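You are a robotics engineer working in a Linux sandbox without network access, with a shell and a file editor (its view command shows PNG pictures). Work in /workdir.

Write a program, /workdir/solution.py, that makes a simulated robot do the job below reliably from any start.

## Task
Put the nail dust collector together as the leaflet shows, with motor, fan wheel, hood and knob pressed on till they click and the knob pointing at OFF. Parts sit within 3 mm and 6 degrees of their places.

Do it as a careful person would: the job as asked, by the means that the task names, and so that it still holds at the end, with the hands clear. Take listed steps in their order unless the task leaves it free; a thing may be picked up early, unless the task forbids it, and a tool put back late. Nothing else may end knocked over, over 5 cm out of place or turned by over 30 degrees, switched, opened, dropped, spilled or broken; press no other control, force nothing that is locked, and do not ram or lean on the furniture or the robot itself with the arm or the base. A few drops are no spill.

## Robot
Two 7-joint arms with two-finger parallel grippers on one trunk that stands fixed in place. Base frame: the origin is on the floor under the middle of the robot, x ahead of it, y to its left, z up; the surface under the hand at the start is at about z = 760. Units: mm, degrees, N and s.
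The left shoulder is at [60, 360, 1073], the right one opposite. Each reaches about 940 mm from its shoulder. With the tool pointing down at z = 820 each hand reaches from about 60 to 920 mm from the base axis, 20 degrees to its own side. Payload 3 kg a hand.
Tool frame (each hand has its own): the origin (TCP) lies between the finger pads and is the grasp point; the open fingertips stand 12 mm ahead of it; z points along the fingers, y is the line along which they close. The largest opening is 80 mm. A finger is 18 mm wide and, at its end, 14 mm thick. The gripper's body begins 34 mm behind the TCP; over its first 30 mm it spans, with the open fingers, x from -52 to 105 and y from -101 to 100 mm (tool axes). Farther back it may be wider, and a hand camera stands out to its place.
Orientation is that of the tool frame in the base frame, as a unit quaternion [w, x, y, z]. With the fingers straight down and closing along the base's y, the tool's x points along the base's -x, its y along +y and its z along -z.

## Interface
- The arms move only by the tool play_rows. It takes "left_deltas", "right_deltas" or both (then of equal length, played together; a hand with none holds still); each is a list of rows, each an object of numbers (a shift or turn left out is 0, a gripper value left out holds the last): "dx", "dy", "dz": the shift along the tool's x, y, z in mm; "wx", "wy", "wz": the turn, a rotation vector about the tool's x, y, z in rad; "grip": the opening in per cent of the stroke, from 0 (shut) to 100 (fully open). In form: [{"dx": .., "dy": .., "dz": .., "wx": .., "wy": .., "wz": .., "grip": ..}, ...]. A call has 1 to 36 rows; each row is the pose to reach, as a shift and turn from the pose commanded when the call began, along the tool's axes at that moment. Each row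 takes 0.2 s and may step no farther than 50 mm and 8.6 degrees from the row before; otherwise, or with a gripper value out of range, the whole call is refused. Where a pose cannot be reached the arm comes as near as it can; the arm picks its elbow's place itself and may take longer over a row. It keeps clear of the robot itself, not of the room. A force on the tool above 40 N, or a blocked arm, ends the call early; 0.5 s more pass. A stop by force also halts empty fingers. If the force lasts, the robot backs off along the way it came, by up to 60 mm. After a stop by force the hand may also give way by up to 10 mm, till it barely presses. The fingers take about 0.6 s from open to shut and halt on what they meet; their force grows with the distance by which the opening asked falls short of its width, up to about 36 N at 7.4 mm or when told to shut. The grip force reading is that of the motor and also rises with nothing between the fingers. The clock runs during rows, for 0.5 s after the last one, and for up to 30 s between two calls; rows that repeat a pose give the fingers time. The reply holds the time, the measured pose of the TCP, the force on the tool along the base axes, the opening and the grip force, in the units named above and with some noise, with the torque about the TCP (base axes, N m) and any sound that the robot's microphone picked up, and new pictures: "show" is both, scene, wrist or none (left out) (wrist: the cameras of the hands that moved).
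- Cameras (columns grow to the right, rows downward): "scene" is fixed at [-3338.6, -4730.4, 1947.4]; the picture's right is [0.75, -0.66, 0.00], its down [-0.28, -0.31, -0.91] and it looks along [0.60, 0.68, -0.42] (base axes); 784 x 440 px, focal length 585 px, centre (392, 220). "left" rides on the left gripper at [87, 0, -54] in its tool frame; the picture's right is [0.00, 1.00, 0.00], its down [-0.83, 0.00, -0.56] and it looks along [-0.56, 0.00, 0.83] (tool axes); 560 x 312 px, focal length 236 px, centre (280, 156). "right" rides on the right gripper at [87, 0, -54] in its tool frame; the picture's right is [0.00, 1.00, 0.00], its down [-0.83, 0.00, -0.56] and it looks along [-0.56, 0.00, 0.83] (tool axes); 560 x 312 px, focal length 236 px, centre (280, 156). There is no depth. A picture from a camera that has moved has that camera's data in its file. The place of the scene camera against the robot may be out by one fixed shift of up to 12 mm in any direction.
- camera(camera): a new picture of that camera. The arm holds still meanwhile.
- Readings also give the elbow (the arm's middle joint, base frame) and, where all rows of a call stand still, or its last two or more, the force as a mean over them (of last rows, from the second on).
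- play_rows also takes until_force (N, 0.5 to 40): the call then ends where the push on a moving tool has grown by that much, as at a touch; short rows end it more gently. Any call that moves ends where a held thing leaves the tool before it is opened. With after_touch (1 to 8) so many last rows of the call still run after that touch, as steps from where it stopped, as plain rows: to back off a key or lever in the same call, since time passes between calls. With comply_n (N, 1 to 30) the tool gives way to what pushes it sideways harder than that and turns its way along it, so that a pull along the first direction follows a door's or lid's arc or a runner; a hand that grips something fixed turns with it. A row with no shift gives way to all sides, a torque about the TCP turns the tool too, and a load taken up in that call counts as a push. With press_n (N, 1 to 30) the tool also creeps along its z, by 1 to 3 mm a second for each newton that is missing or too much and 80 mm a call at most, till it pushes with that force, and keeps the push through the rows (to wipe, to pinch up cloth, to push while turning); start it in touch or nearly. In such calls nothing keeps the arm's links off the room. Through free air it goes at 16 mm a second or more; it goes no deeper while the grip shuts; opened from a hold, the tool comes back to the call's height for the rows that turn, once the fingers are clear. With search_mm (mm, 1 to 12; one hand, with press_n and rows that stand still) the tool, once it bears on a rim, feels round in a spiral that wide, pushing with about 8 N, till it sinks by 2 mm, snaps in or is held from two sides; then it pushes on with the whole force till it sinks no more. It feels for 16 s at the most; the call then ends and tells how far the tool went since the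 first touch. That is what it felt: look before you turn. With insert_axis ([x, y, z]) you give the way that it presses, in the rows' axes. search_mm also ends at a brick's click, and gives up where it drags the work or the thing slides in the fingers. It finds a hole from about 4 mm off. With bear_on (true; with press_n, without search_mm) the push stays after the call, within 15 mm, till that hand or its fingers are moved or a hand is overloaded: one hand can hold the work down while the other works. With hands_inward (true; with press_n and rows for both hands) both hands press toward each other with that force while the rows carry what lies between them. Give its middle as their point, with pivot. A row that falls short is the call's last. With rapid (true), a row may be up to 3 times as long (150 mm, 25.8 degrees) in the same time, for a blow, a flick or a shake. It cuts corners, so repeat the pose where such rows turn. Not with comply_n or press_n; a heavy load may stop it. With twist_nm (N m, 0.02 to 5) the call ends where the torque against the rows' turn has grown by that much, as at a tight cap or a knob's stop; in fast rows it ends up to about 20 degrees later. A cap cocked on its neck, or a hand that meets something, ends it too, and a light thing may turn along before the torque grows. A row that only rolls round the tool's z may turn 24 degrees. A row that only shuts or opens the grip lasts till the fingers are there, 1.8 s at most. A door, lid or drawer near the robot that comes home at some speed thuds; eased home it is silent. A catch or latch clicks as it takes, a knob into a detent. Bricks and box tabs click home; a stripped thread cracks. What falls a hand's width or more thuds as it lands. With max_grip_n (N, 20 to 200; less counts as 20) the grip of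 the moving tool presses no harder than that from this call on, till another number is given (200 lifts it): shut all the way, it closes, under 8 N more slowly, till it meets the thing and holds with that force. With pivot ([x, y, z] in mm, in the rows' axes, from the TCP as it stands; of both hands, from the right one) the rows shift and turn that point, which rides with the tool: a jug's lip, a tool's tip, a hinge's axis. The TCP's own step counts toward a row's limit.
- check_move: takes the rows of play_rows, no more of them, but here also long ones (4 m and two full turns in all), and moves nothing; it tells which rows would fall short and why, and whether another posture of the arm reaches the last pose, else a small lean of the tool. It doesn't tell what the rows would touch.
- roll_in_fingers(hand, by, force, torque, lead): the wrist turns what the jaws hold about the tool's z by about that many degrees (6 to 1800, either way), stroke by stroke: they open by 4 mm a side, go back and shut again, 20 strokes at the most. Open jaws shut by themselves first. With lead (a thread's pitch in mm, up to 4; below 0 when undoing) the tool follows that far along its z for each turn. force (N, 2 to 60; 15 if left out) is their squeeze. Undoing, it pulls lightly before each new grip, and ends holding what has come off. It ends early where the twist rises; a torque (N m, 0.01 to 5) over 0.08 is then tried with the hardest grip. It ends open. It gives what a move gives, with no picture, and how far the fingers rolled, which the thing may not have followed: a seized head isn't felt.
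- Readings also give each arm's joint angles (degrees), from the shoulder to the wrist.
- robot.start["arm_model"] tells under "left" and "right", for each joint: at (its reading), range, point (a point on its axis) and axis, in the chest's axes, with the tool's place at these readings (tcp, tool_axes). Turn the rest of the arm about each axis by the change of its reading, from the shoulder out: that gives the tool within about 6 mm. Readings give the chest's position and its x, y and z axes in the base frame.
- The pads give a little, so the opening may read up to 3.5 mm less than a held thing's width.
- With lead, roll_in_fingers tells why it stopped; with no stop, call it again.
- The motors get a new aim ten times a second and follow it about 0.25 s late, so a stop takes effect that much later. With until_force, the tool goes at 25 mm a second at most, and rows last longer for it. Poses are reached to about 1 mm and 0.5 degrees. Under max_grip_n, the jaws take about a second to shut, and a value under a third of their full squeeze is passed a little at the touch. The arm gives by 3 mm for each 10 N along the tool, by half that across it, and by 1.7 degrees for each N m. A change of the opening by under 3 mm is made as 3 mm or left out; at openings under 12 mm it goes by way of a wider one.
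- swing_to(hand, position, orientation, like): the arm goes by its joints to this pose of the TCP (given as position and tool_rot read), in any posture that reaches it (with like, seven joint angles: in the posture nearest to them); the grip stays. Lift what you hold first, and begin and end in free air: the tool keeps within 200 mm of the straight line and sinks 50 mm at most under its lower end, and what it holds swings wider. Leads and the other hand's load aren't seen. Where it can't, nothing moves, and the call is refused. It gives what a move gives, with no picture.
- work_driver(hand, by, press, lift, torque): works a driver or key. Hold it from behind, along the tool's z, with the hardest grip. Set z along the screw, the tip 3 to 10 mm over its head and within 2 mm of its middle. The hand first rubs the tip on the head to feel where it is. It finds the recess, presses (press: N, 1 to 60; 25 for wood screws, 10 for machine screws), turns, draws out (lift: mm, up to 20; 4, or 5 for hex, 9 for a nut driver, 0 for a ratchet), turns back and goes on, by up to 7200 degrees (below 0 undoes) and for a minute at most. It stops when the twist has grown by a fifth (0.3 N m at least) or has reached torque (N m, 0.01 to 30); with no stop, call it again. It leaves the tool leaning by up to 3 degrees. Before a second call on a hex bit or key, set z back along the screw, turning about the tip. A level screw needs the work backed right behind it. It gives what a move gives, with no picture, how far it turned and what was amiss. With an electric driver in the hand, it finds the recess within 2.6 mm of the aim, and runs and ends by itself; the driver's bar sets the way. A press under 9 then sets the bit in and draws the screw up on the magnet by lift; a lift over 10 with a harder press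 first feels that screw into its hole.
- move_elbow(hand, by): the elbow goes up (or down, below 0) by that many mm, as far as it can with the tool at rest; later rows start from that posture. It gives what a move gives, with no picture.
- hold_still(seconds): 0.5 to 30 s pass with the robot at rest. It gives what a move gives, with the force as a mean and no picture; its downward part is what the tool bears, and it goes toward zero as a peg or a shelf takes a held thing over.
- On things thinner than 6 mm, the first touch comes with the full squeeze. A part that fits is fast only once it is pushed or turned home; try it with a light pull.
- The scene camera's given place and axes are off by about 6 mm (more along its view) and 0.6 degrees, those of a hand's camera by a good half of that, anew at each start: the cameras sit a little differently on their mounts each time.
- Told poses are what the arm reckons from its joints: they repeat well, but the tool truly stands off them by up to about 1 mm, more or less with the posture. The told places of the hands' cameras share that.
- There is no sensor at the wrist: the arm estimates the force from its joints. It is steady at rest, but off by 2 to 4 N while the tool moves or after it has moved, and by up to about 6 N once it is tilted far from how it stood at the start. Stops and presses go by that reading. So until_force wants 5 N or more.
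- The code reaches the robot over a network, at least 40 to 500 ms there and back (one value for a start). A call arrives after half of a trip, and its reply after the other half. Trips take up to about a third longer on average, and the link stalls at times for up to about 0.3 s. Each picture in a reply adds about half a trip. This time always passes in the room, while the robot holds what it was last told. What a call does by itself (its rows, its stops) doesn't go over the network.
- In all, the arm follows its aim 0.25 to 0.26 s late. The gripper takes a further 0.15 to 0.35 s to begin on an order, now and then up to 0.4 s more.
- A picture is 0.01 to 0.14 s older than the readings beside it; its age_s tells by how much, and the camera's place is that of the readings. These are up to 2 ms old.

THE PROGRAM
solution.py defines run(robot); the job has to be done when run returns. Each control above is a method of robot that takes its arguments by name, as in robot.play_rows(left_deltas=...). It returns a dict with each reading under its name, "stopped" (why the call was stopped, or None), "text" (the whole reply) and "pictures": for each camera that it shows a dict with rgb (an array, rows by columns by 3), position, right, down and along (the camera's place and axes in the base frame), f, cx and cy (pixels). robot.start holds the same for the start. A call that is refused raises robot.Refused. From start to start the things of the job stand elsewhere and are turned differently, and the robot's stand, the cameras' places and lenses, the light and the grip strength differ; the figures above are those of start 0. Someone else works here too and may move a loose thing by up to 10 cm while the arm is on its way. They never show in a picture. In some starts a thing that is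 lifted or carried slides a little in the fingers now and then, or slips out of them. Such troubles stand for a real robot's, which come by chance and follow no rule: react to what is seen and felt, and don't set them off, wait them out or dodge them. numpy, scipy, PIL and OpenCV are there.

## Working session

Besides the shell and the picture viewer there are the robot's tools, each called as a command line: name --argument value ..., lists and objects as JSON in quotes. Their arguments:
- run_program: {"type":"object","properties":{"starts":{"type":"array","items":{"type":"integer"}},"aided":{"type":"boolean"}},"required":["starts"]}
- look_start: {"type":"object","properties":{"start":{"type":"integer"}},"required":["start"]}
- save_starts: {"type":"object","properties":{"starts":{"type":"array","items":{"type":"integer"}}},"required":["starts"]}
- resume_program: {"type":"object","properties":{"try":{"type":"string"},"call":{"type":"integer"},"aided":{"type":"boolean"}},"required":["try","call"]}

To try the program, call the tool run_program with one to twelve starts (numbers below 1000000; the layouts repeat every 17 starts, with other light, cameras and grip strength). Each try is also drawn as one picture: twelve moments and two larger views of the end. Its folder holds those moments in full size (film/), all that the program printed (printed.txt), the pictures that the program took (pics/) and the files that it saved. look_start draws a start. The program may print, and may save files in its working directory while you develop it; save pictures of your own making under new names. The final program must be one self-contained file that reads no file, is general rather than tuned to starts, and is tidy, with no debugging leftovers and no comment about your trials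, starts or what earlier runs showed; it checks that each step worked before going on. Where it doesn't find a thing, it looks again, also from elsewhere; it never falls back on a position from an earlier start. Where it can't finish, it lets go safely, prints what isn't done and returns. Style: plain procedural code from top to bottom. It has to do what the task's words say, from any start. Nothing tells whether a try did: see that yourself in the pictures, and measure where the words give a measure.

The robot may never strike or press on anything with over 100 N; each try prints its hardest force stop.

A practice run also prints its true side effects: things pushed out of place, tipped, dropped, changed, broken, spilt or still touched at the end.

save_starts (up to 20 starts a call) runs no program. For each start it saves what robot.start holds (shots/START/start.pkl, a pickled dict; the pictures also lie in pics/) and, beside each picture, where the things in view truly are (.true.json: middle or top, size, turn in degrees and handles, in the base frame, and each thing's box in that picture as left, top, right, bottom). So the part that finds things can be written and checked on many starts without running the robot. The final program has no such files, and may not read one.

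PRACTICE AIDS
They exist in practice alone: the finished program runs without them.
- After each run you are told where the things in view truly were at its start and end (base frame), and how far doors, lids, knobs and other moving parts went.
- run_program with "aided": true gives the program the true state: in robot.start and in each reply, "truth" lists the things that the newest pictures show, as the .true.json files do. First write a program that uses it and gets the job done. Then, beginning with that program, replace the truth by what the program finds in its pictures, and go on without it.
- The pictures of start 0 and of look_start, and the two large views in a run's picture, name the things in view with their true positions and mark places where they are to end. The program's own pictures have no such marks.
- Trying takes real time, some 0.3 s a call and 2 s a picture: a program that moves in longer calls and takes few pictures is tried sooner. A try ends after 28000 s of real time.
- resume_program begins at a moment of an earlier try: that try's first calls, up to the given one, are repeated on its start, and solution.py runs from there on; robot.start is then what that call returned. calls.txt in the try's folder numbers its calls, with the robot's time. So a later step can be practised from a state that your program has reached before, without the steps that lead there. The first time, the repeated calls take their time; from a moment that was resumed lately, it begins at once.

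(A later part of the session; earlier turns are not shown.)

View /workdir/out/sheet0.png

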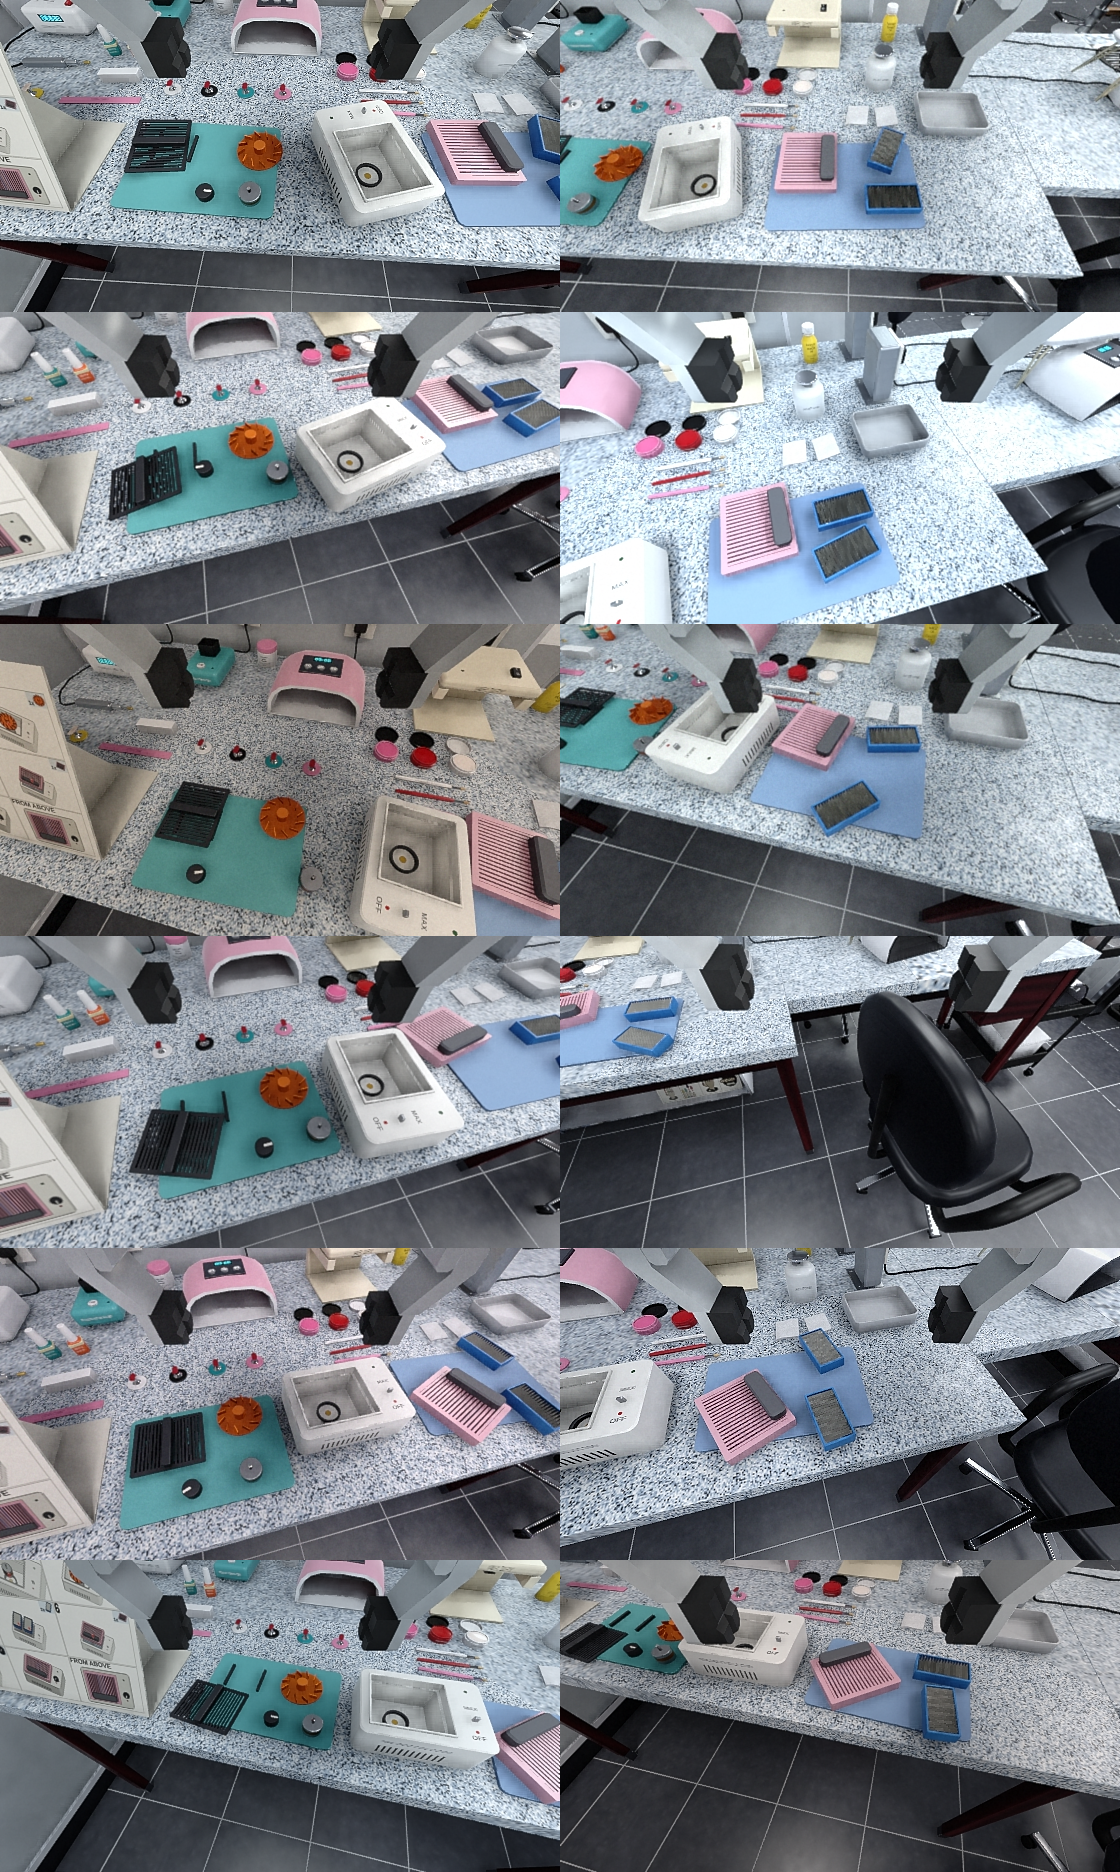

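View /workdir/out/sheet1.png

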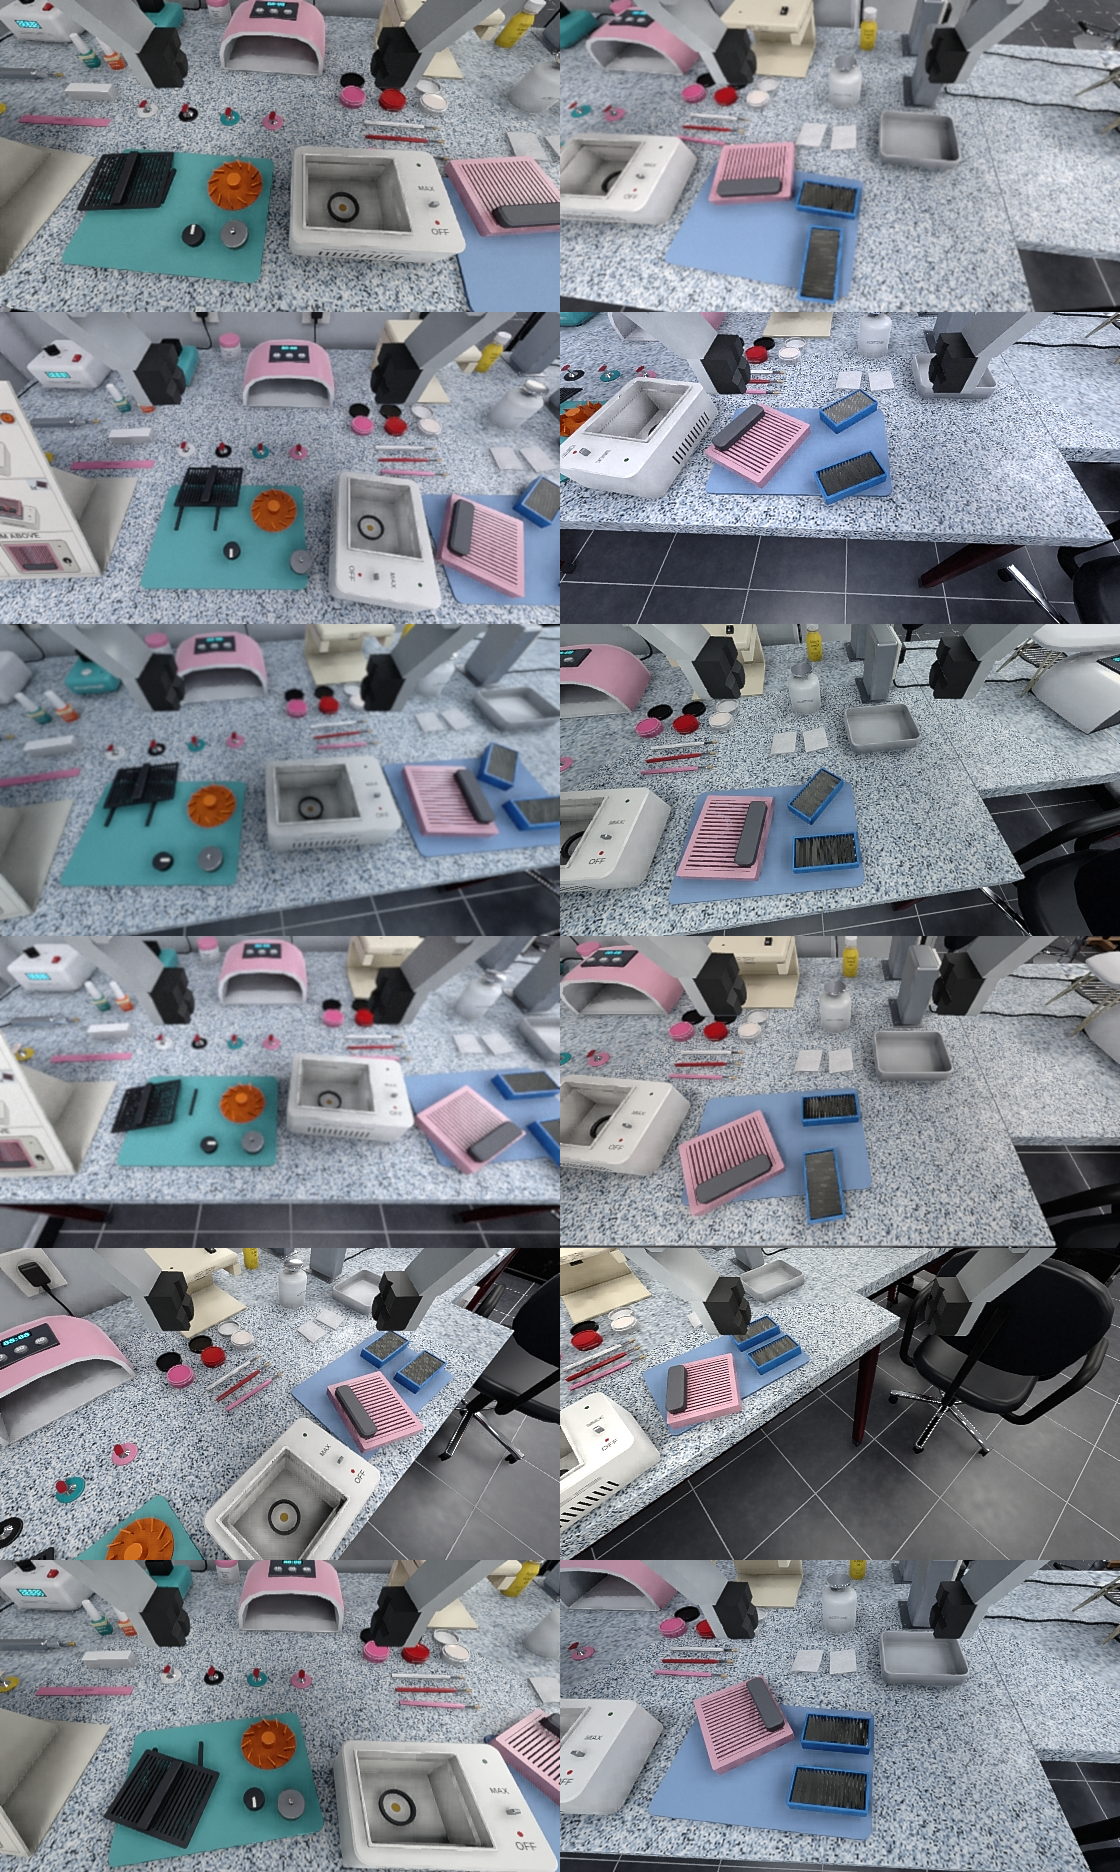

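View /workdir/out/sheet2.png

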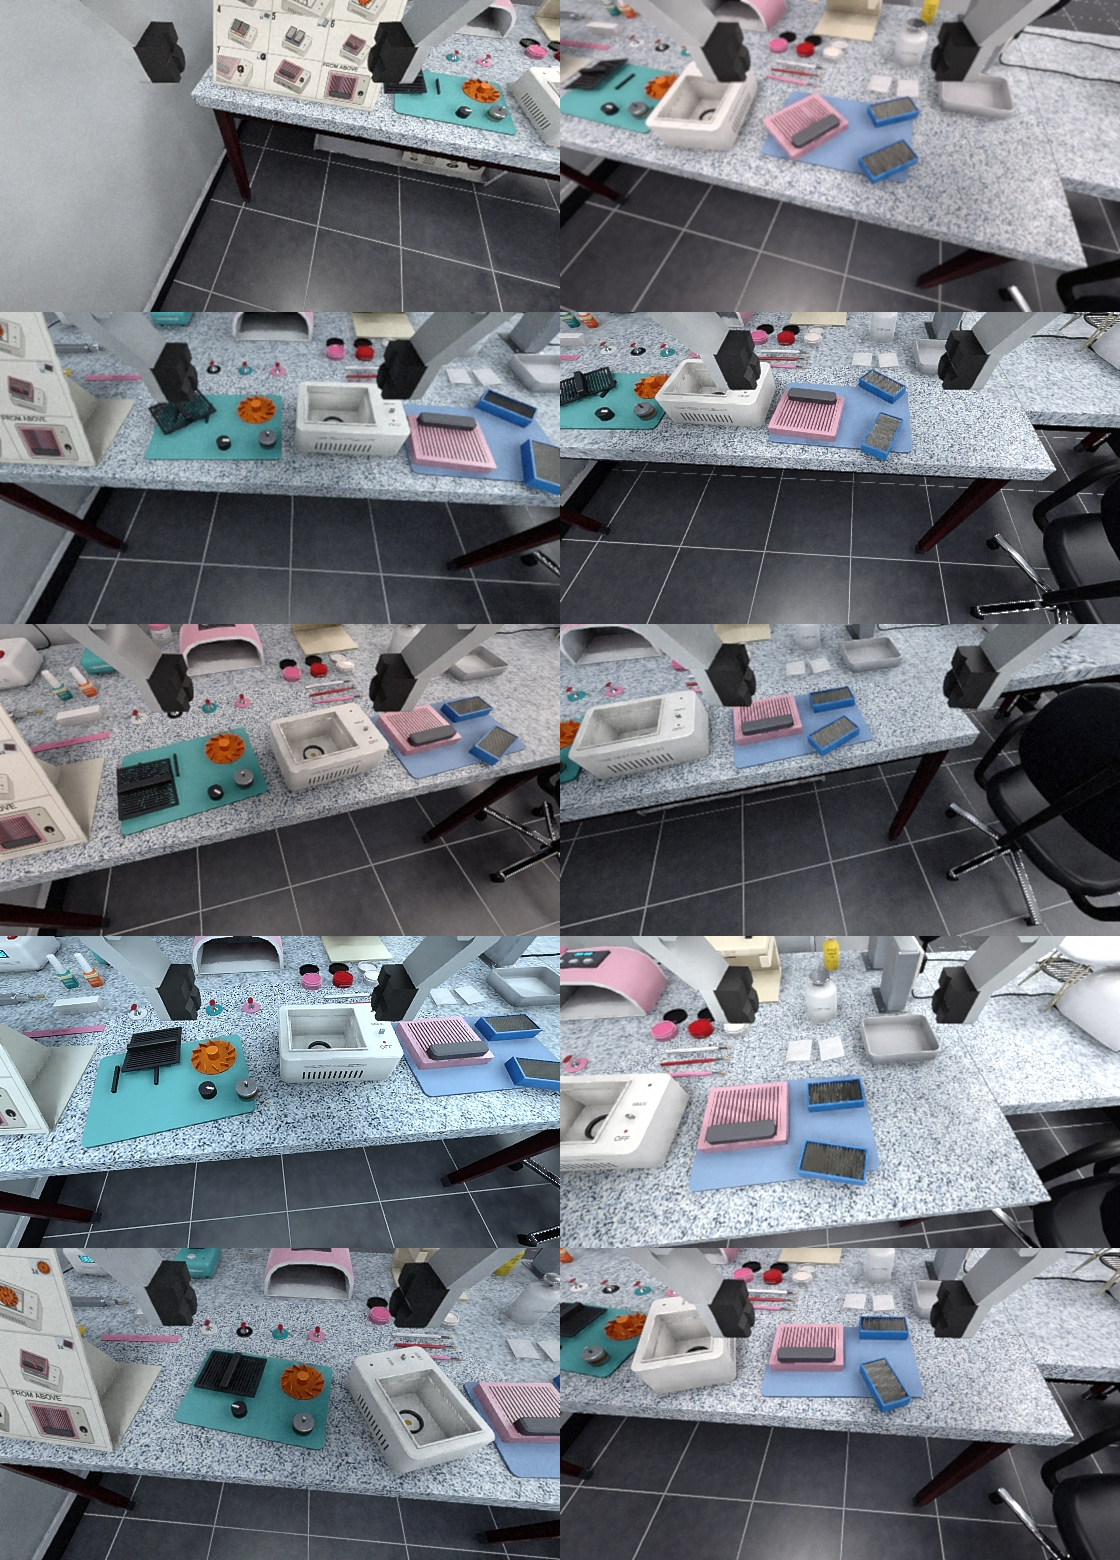

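```bash
cd /workdir; python3 - <<'E'
import pickle,numpy as np,cv2
st=pickle.load(open('shots/12/start.pkl','rb'))
p=st['pictures']['left']
def ray(p,u,v): return p['right']*(u-p['cx'])/p['f']+p['down']*(v-p['cy'])/p['f']+p['along']
for u,v in [(213,93),(376,110)]:
    r=ray(p,560-u,312-v); print(p['position']+r*(762-p['position'][2])/r[2])
cv2.imwrite('out/a.png',cv2.resize(p['rgb'][::-1,::-1,::-1][:130,180:420],None,fx=5,fy=5,interpolation=cv2.INTER_CUBIC))
E
cat > dev/lib0.py <<'E'
import numpy as np, cv2, pickle, time
from scipy.spatial.transform import Rotation as Rot
S={}
def rot_of(q): return Rot.from_quat([q[1],q[2],q[3],q[0]]).as_matrix()
def quat_of(R):
    q=Rot.from_matrix(R).as_quat(); return [float(q[3]),float(q[0]),float(q[1]),float(q[2])]
def Rz(a): return Rot.from_euler('z',a,degrees=True).as_matrix()
def Ry(a): return Rot.from_euler('y',a,degrees=True).as_matrix()
def Rx(a): return Rot.from_euler('x',a,degrees=True).as_matrix()
DOWN=np.diag([-1.,1,-1])
def down(yaw,pitch=0,roll=0): return Rz(yaw)@Ry(-pitch)@Rx(roll)@DOWN
def pose(h):
    r=S['last']; return np.array(r[h+'_position'],float),rot_of(r[h+'_tool_rot'])
def note(r):
    S['last']={**S.get('last',{}),**r}; return r
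def rows_to(p0,R0,p,R,step=40,astep=7.5,grip=None):
    d=R0.T@(np.array(p,float)-p0); w=Rot.from_matrix(R0.T@R).as_rotvec()
    n=int(max(1,np.ceil(np.linalg.norm(d)/step),np.ceil(np.degrees(np.linalg.norm(w))/astep)))
    rows=[]
    for i in range(1,n+1):
        t=i/n
        r=dict(zip(('dx','dy','dz','wx','wy','wz'),map(float,np.r_[d*t,w*t])))
        if grip is not None: r['grip']=grip
        rows.append(r)
    return rows
def move(h,p,R,step=40,grip=None,hold=0,**kw):
    p0,R0=pose(h)
    rows=rows_to(p0,R0,p,R,step,grip=grip)
    rows+= [rows[-1]]*hold
    r=note(S['robot'].play_rows(**{h+'_deltas':rows[:36]},**kw))
    p1,R1=pose(h)
    print('move',h,np.round(p,1),'err',np.round(p1-p,1),round(np.degrees(Rot.from_matrix(R1.T@R).magnitude()),2),'F',r[h+'_wrist_force'],'w',r[h+'_width'],r['stopped'],r[h+'_joint angles'])
    return r
def snap(h,name):
    r=S['robot'].camera(camera=h)
    pic=dict(r['pictures'][h]); pic['tcp'],pic['R']=pose(h); pic['truth']=r.get('truth'); pic['hand']=h; pic['width']=S['last'][h+'_width']
    pickle.dump(pic,open(name+'.pkl','wb'))
    return pic
CAMP=np.array([87.,0,-54]); CAMA=np.array([-.5625,0,.8268])
def view(h,target,dist,R,name,**kw):
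    p=np.array(target,float)-R@(CAMP+CAMA*dist)
    move(h,p,R,**kw); return snap(h,name)
E
cat > dev/e1.py <<'E'
def run(robot):
    S['robot']=robot; note(robot.start)
    print(robot.start.get('truth'))
    print([a for a in dir(robot) if not a.startswith('_')])
    r=move('left',[600,560,1060],down(-12,20)); print(r['text'])
    snap('left','leaf0')
    r=robot.camera(camera='left'); print(r.keys(), r['text'])
    move('left',[660,540,980],down(-12,30))
    snap('left','leaf1')
E
cat dev/lib0.py dev/e1.py > solution.py
```

```text
[833.3702251  729.97714487 762.        ]
[771.18267404 313.48910488 762.        ]
```

View /workdir/out/a.png

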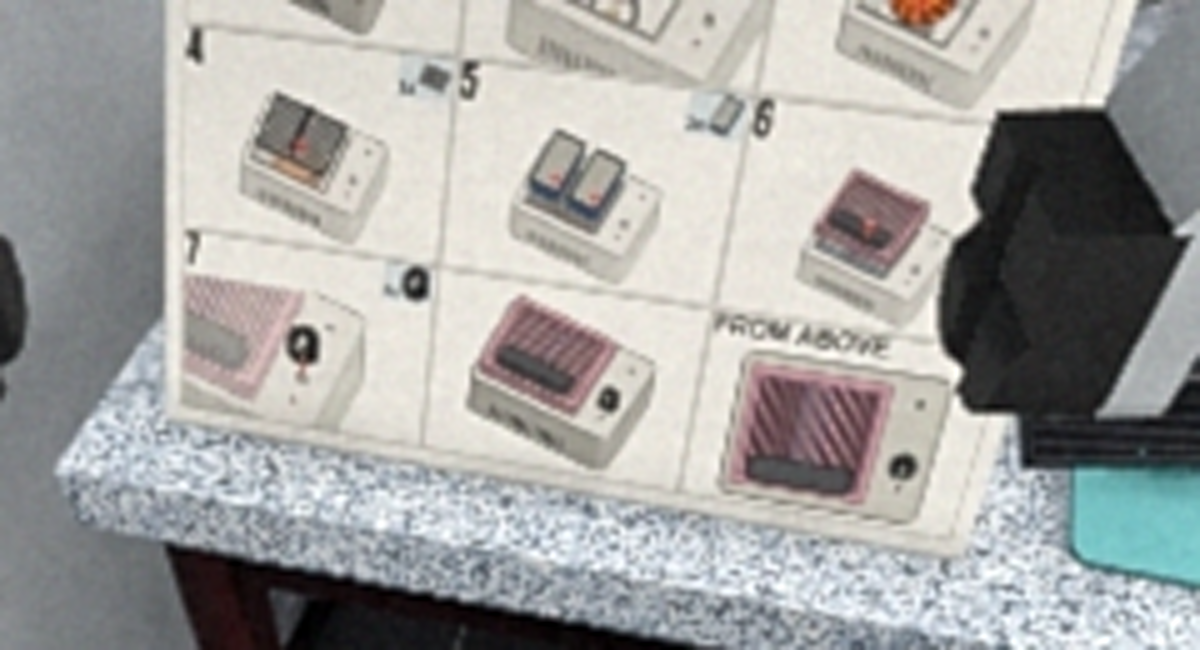

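```bash
cd /workdir; cat >> dev/e1.py <<'E'
    for i,(y,z) in enumerate([(630,1020),(520,1020),(410,1020),(410,900),(520,900),(630,900)]):
        move('left',[745+(y-520)*.15+(z-900)*.25,y,z],down(-9,30))
        snap('left',f'leaf{i+2}')
    move('left',[600,500,1060],down(-9,0))
E
cat dev/lib0.py dev/e1.py > solution.py
```

```text
(no output)
```

run_program --starts '[12]' --aided true

```text
start 12: the program ran to its end; ended at 19 s after 18 calls; force stops 0; side effects: none; picture: runs/003_start12/film.png
truly, at the start (base frame, mm): dust collector housing middle [749.0, -113.0, 800.0], turned -6.0 degrees; fan guard middle [879.0, 222.0, 780.0], turned -11.0 degrees; filter cassette middle [610.0, -480.0, 779.0], turned 27.0 degrees; filter cassette middle [738.0, -505.0, 779.0], turned -162.0 degrees; fan motor middle [742.0, 44.0, 785.0], turned 69.0 degrees; fan wheel middle [832.0, 32.0, 779.0], turned -106.0 degrees; grille hood middle [703.0, -319.0, 786.0], turned -52.0 degrees; speed knob middle [750.0, 116.0, 777.0], turned -16.0 degrees; blue parts board middle [696.0, -394.0, 765.0], turned -104.0 degrees
truly, at the end (base frame, mm): dust collector housing middle [749.0, -113.0, 800.0], turned -6.0 degrees; fan guard middle [879.0, 222.0, 780.0], turned -11.0 degrees; filter cassette middle [610.0, -480.0, 779.0], turned 27.0 degrees; filter cassette middle [738.0, -505.0, 779.0], turned -162.0 degrees; fan motor middle [742.0, 44.0, 785.0], turned 69.0 degrees; fan wheel middle [832.0, 32.0, 779.0], turned -106.0 degrees; grille hood middle [703.0, -319.0, 786.0], turned -52.0 degrees; speed knob middle [750.0, 116.0, 777.0], turned -16.0 degrees; dust collector leaflet middle [908.0, 505.0, 895.0], turned -105.0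 degrees; blue parts board middle [696.0, -394.0, 765.0], turned -104.0 degrees
top_z': [768.0, 789.0]}, {'name': 'grille hood', 'centre': [703.0, -319.0, 786.0], 'size': [136.0, 116.0, 35.0], 'yaw': -52.0, 'tilt': 0, 'foot_top_z': [768.0, 803.0]}, {'name': 'speed knob', 'centre': [750.0, 116.0, 777.0], 'size': [28.0, 28.0, 16.0], 'yaw': -16.0, 'tilt': 0, 'foot_top_z': [768.0, 785.0]}, {'name': 'blue parts board', 'centre': [696.0, -394.0, 765.0], 'size': [290.0, 190.0, 6.0], 'yaw': -104.0, 'tilt': 0, 'foot_top_z': [762.0, 768.0]}]
['Refused', 'start']
move left [ 600  560 1060] err [-0.4 -0.4  0.2] 0.3 F [-0.4, -1.5, -0.7] w 79.9 None [-19.4, -1.5, -2.8, 127.2, 17.4, 39.1, -46.1]
clock: 1.6
left_position: [599.6, 559.6, 1060.2]
left_tool_rot: [0.171, 0.101, 0.98, -0.018]
left_wrist_force: [-0.4, -1.5, -0.7]
left_ft_torque: [0.14, 0.15, -0.04]
left_width: 79.9
left_finger_force: 0.0
left_joint angles: [-19.4, -1.5, -2.8, 127.2, 17.4, 39.1, -46.1]
left_elbow: [128.9, 388.0, 1391.0]
right_position: [455.8, -389.4, 1094.9]
right_tool_rot: [0.0, 0.0, 1.0, 0.0]
right_wrist_force: [-0.8, 0.8, 1.0]
right_ft_torque: [-0.08, -0.09, 0.06]
right_width: 79.9
right_finger_force: 0.1
right_joint angles: [-4.2, -27.6, 0.0, 142.9, 0.0, 64.7, -4.2]
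right_elbow: [-12.9, -355.2, 1390.9]
left joints allow a turn about the tool's z of: [160.0, -160.0]
chest position: [-0.2, -0.3, 1072.9]
chest axes: [[1.0, 0.0, 0.0002], [0.0, 1.0, 0.0001], [-0.0002, -0.0001, 1.0]]
dict_keys(['stopped', 'text', 'taken', 'truth', 'pictures']) taken
move left [660 540 980] err [0.1 0.7 0.5] 0.56 F [0.6, -1.5, 0.6] w 79.9 None [-18.8, 12.0, 2.5, 125.0, 41.3, 20.8, -65.0]
move left [ 791.5  630.  1020. ] err [ 0.1 -0.5 -0.7] 0.23 F [1.0, 1.2, -0.3] w 79.9 None [-18.8, 33.0, -3.8, 87.4, 28.5, 36.7, -49.8]
move left [ 775.  520. 1020.] err [-0.2  0.8  0.5] 0.35 F [-0.2, 2.4, -1.4] w 79.9 None [-10.2, 24.0, -3.3, 102.3, 26.1, 27.9, -42.1]
move left [ 758.5  410.  1020. ] err [-0.8 -0.2 -0.2] 0.08 F [1.3, 0.4, -1.9] w 79.9 None [-0.3, 18.5, -3.7, 111.8, 20.7, 21.5, -29.9]
move left [728.5 410.  900. ] err [-0.1 -0.6 -0.1] 0.26 F [2.0, -1.9, -0.4] w 79.9 None [-8.3, 27.1, 7.0, 118.7, 31.5, 5.7, -42.7]
move left [745. 520. 900.] err [ 1.1 -0.2 -0.1] 0.26 F [-1.6, 1.6, 0.9] w 79.9 None [-20.4, 31.6, 9.2, 110.0, 31.0, 12.5, -51.7]
move left [761.5 630.  900. ] err [-0.4 -0.4  0.2] 0.25 F [0.5, 0.7, 1.2] w 79.9 None [-28.6, 38.5, 8.3, 97.0, 28.9, 21.7, -56.9]
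move left [ 600  500 1060] err [-0.1  0.3 -0.4] 0.42 F [0.1, -1.8, 0.9] w 79.9 None [-10.4, 2.2, -4.2, 117.6, 0.1, 59.9, -23.6]
```

```bash
cd /workdir; ls runs/003_start12 runs/003_start12/*/; cat runs/003_start12/calls.txt | head; cat > dev/mont.py <<'E'
import sys,pickle,numpy as np,cv2,os
out,cols,sc=sys.argv[1],int(sys.argv[2]),float(sys.argv[3])
ims=[]
for f in sys.argv[4:]:
    im=pickle.load(open(f,'rb'))['rgb'][::-1,::-1,::-1] if f.endswith('pkl') else cv2.imread(f)[::-1,::-1]
    im=cv2.resize(np.ascontiguousarray(im),None,fx=sc,fy=sc,interpolation=cv2.INTER_CUBIC)
    cv2.putText(im,os.path.basename(f)[:-4],(4,im.shape[0]-6),0,.6,(0,0,255),2); ims.append(im)
while len(ims)%cols: ims.append(ims[0]*0)
cv2.imwrite(out,np.vstack([np.hstack(ims[i:i+cols]) for i in range(0,len(ims),cols)]))
E
python3 dev/mont.py out/a.png 1 2.6 runs/003_start12/leaf{1,3}.pkl;python3 dev/mont.py out/b.png 2 1.8 runs/003_start12/leaf{2,4,7,5,6}.pkl
```

```text
runs/003_start12:
calls.txt
film
film.png
leaf0.pkl
leaf1.pkl
leaf2.pkl
leaf3.pkl
leaf4.pkl
leaf5.pkl
leaf6.pkl
leaf7.pkl
pics
printed.txt
solution.py

runs/003_start12/film/:
00_0s.png
01_0s.png
02_6s.png
03_6s.png
04_6s.png
05_12s.png
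06_12s.png
07_19s.png
08_19s.png
09_19s.png
10_19s.png
11_19s.png

runs/003_start12/pics/:
000_left.json
000_left.png
000_right.json
000_right.png
000_scene.json
000_scene.png
002_left.json
002_left.png
003_left.json
003_left.png
005_left.json
005_left.png
008_left.json
008_left.png
010_left.json
010_left.png
012_left.json
012_left.png
015_left.json
015_left.png
017_left.json
017_left.png
019_left.json
019_left.png
1 1.6 s play_rows
2 1.9 s camera
3 2.2 s camera
4 3.6 s play_rows
5 3.8 s camera
6 6.4 s play_rows
7 6.7 s camera
8 8.2 s play_rows
9 8.4 s camera
10 9.8 s play_rows
```

View /workdir/out/a.png

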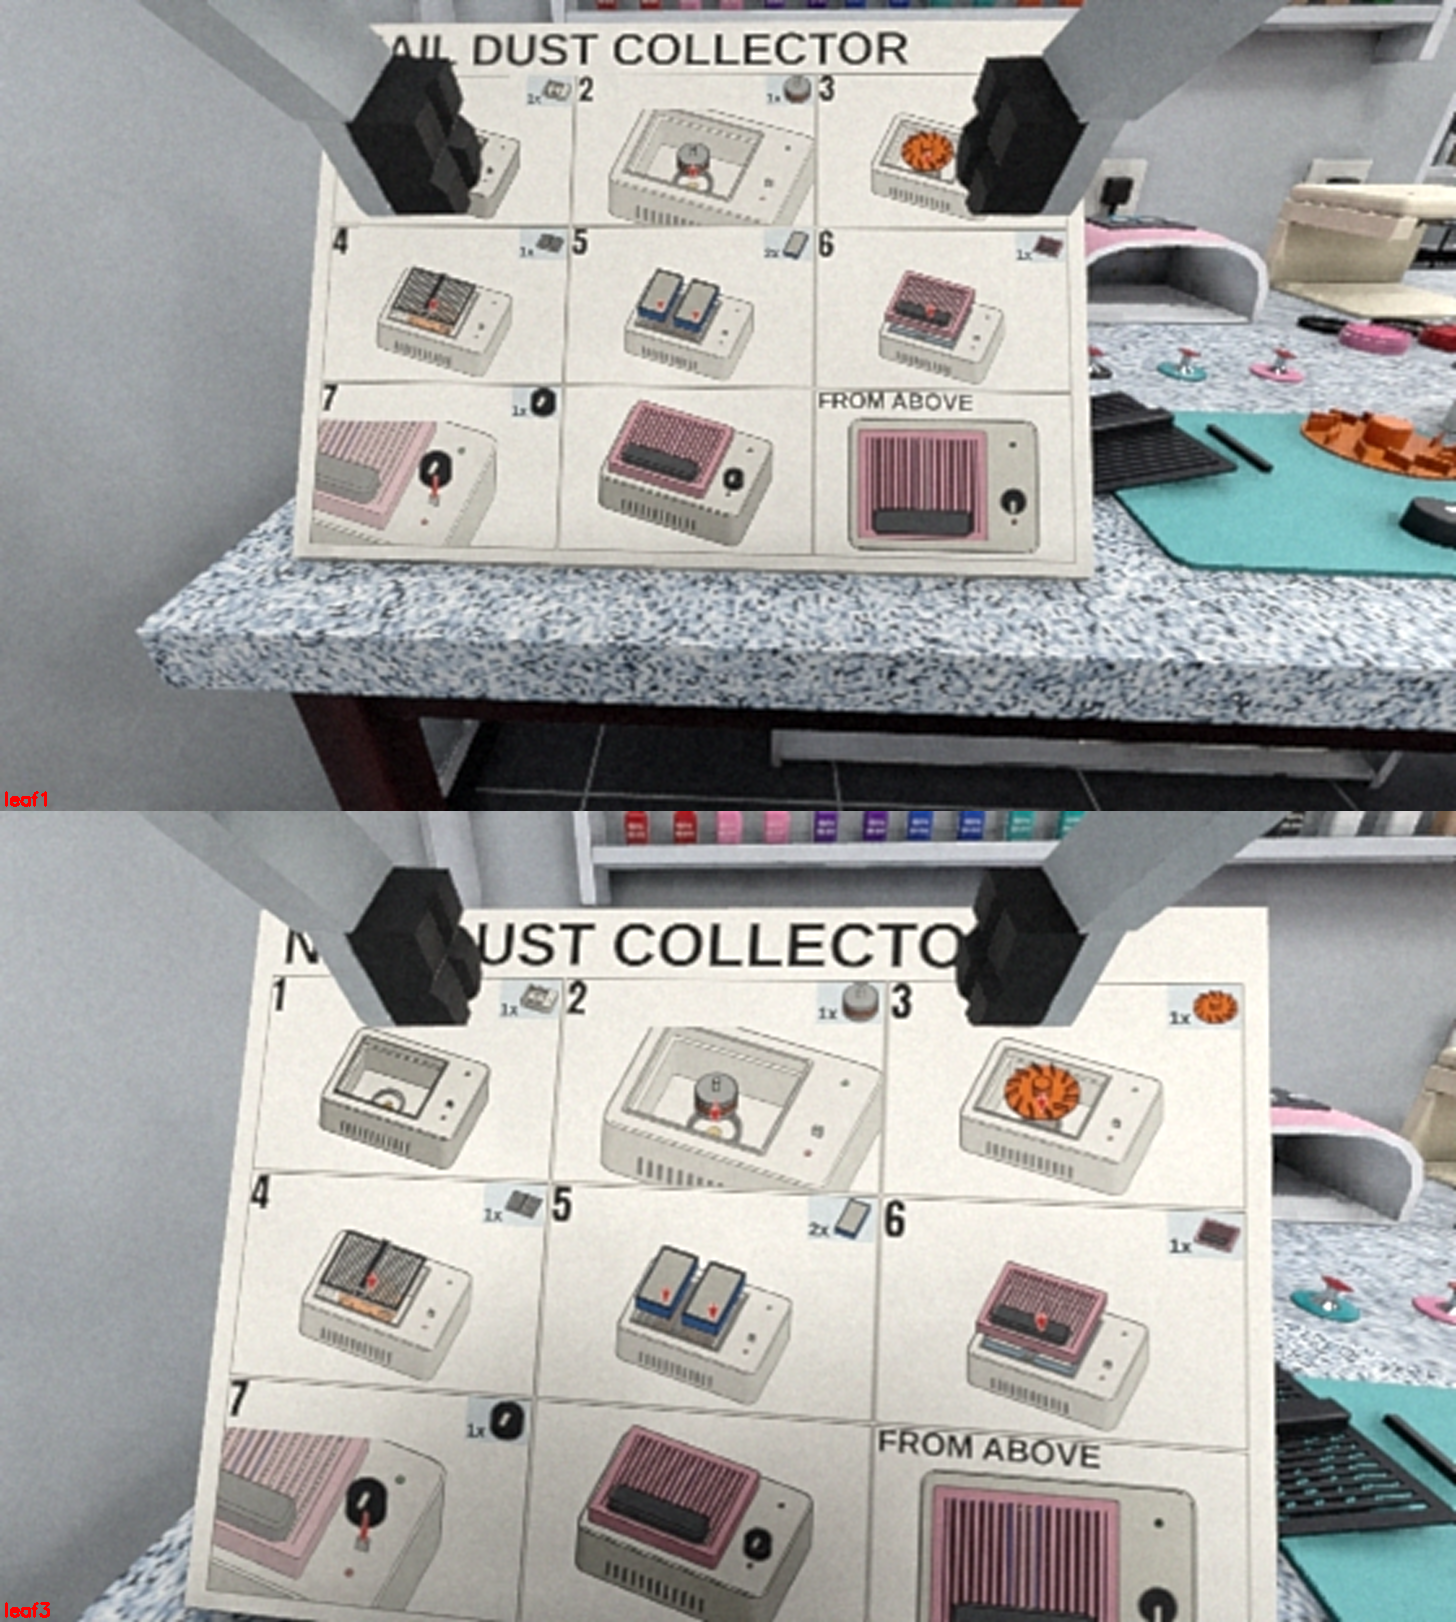

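View /workdir/out/b.png

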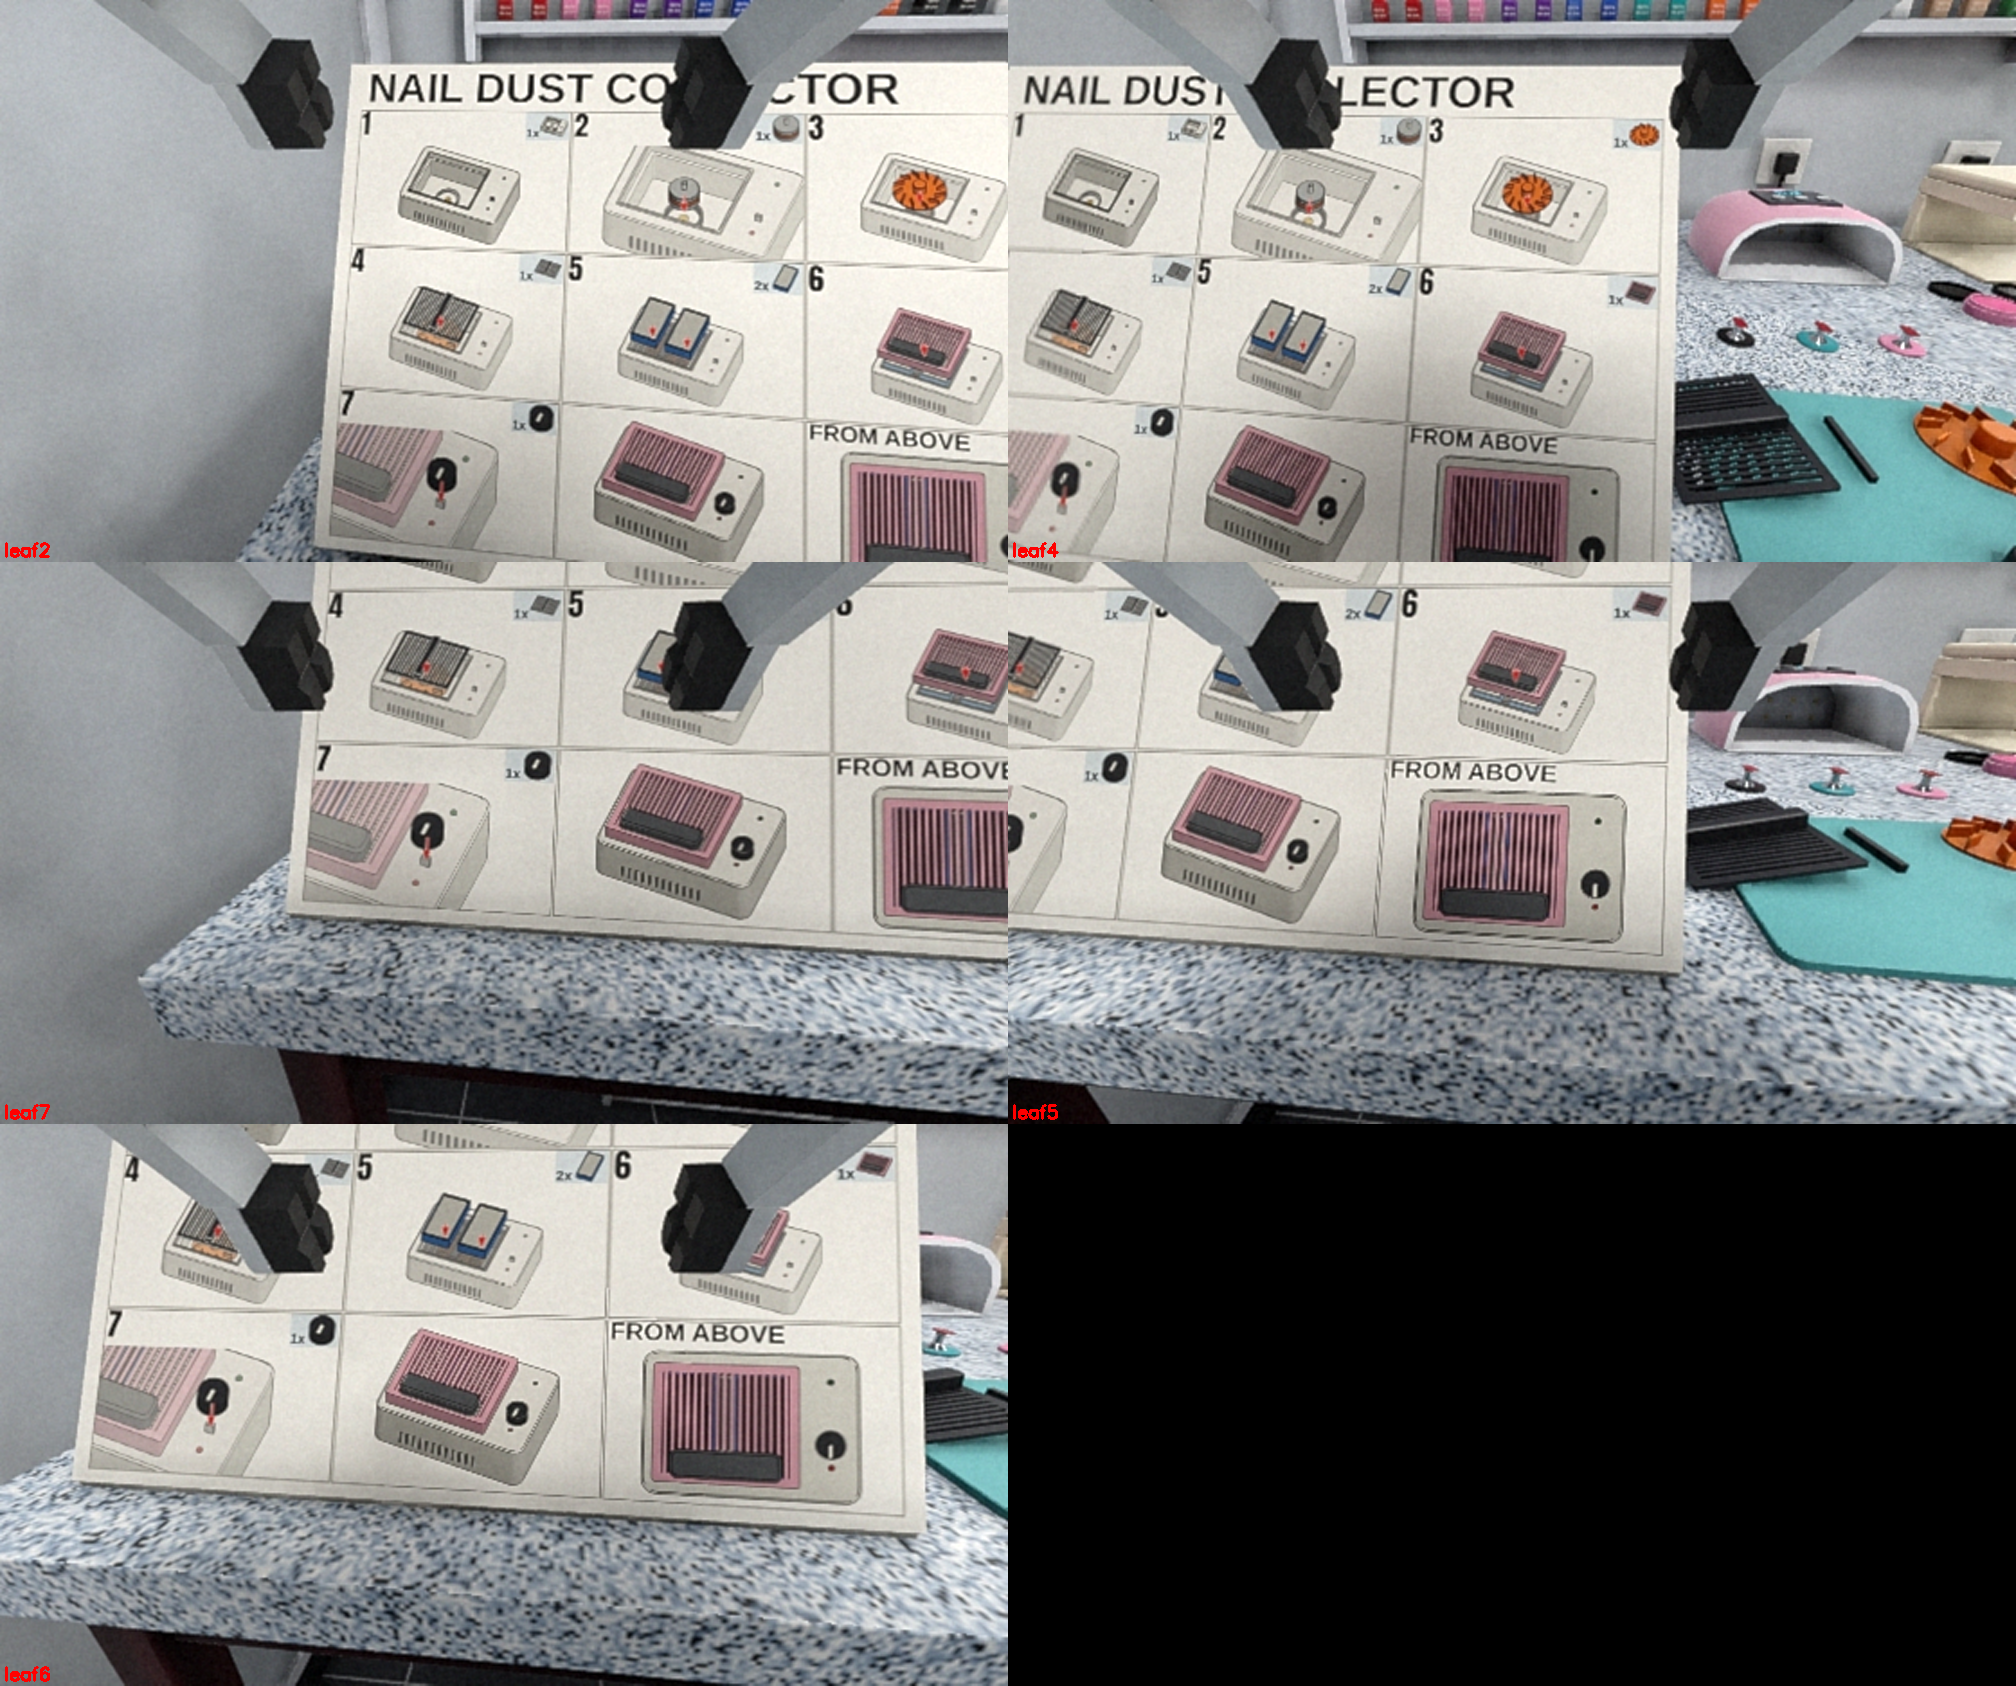

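View /workdir/runs/003_start12/film.png

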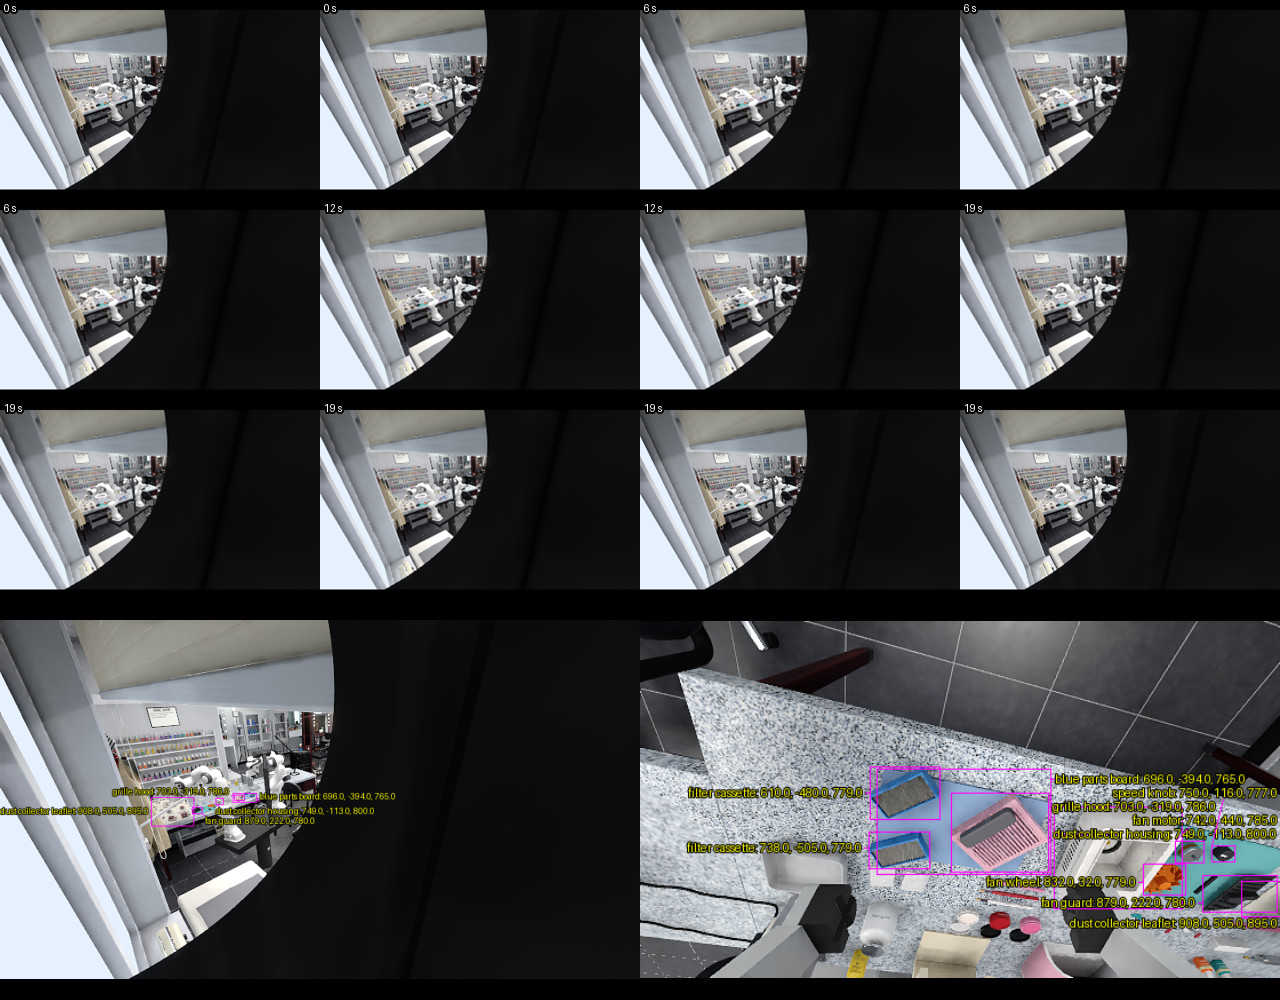

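```bash
cd /workdir; cat > dev/e2.py <<'E'
def run(robot):
    S['robot']=robot; note(robot.start)
    H=[668,15,820]
    view('left',H,200,down(0,-34),'h0')
    view('left',H,200,down(0,0),'h1')
    view('left',H,200,down(45,0),'h2')
    view('left',H,200,down(90,0),'h3')
    view('left',H,200,down(135,0),'h4')
    view('left',H,220,down(45,-15),'h5')
    view('left',H,200,down(-45,0),'h6')
    view('left',H,200,down(-90,0),'h7')
    view('left',H,200,down(-135,0),'h8')
    view('left',H,200,down(-180,0),'h9')
    view('left',[668,35,810],150,down(-90,-10),'h10')
    view('left',[650,-55,840],100,down(-90,-10),'h11')
    view('left',[650,-55,840],100,down(0,-10),'h12')
    view('left',[668,35,810],150,down(0,-10),'h13')
    view('left',[668,35,810],140,down(0,-34),'h14')
    view('left',[660,220,780],200,down(0,-34),'t0')
    view('left',[626,220,780],130,down(0,0),'t1')
    view('left',[708,200,780],130,down(0,0),'t2')
    view('left',[626,220,780],190,down(0,30),'t3')
    view('left',[714,369,784],190,down(0,30),'t4')
    view('left',[714,369,784],150,down(0,0),'t5')
    view('left',[714,369,784],160,down(0,-34),'t6')
    view('left',[714,369,784],170,down(90,0),'t7')
    view('left',[660,220,780],170,down(90,0),'t8')
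    move('left',[600,300,1060],down(0))
    view('right',[689,-215,790],170,down(0,-34),'b0')
    view('right',[689,-215,790],170,down(0,0),'b1')
    view('right',[689,-215,790],210,down(0,28),'b2')
    view('right',[689,-215,790],170,down(90,0),'b3')
    view('right',[689,-215,790],210,down(90,25),'b4')
    view('right',[590,-350,780],170,down(90,0),'b5')
    view('right',[590,-350,780],170,down(0,-34),'b6')
    view('right',[634,-351,780],140,down(0,0),'b7')
E
cat dev/lib0.py dev/e2.py > solution.py
```

```text
(no output)
```

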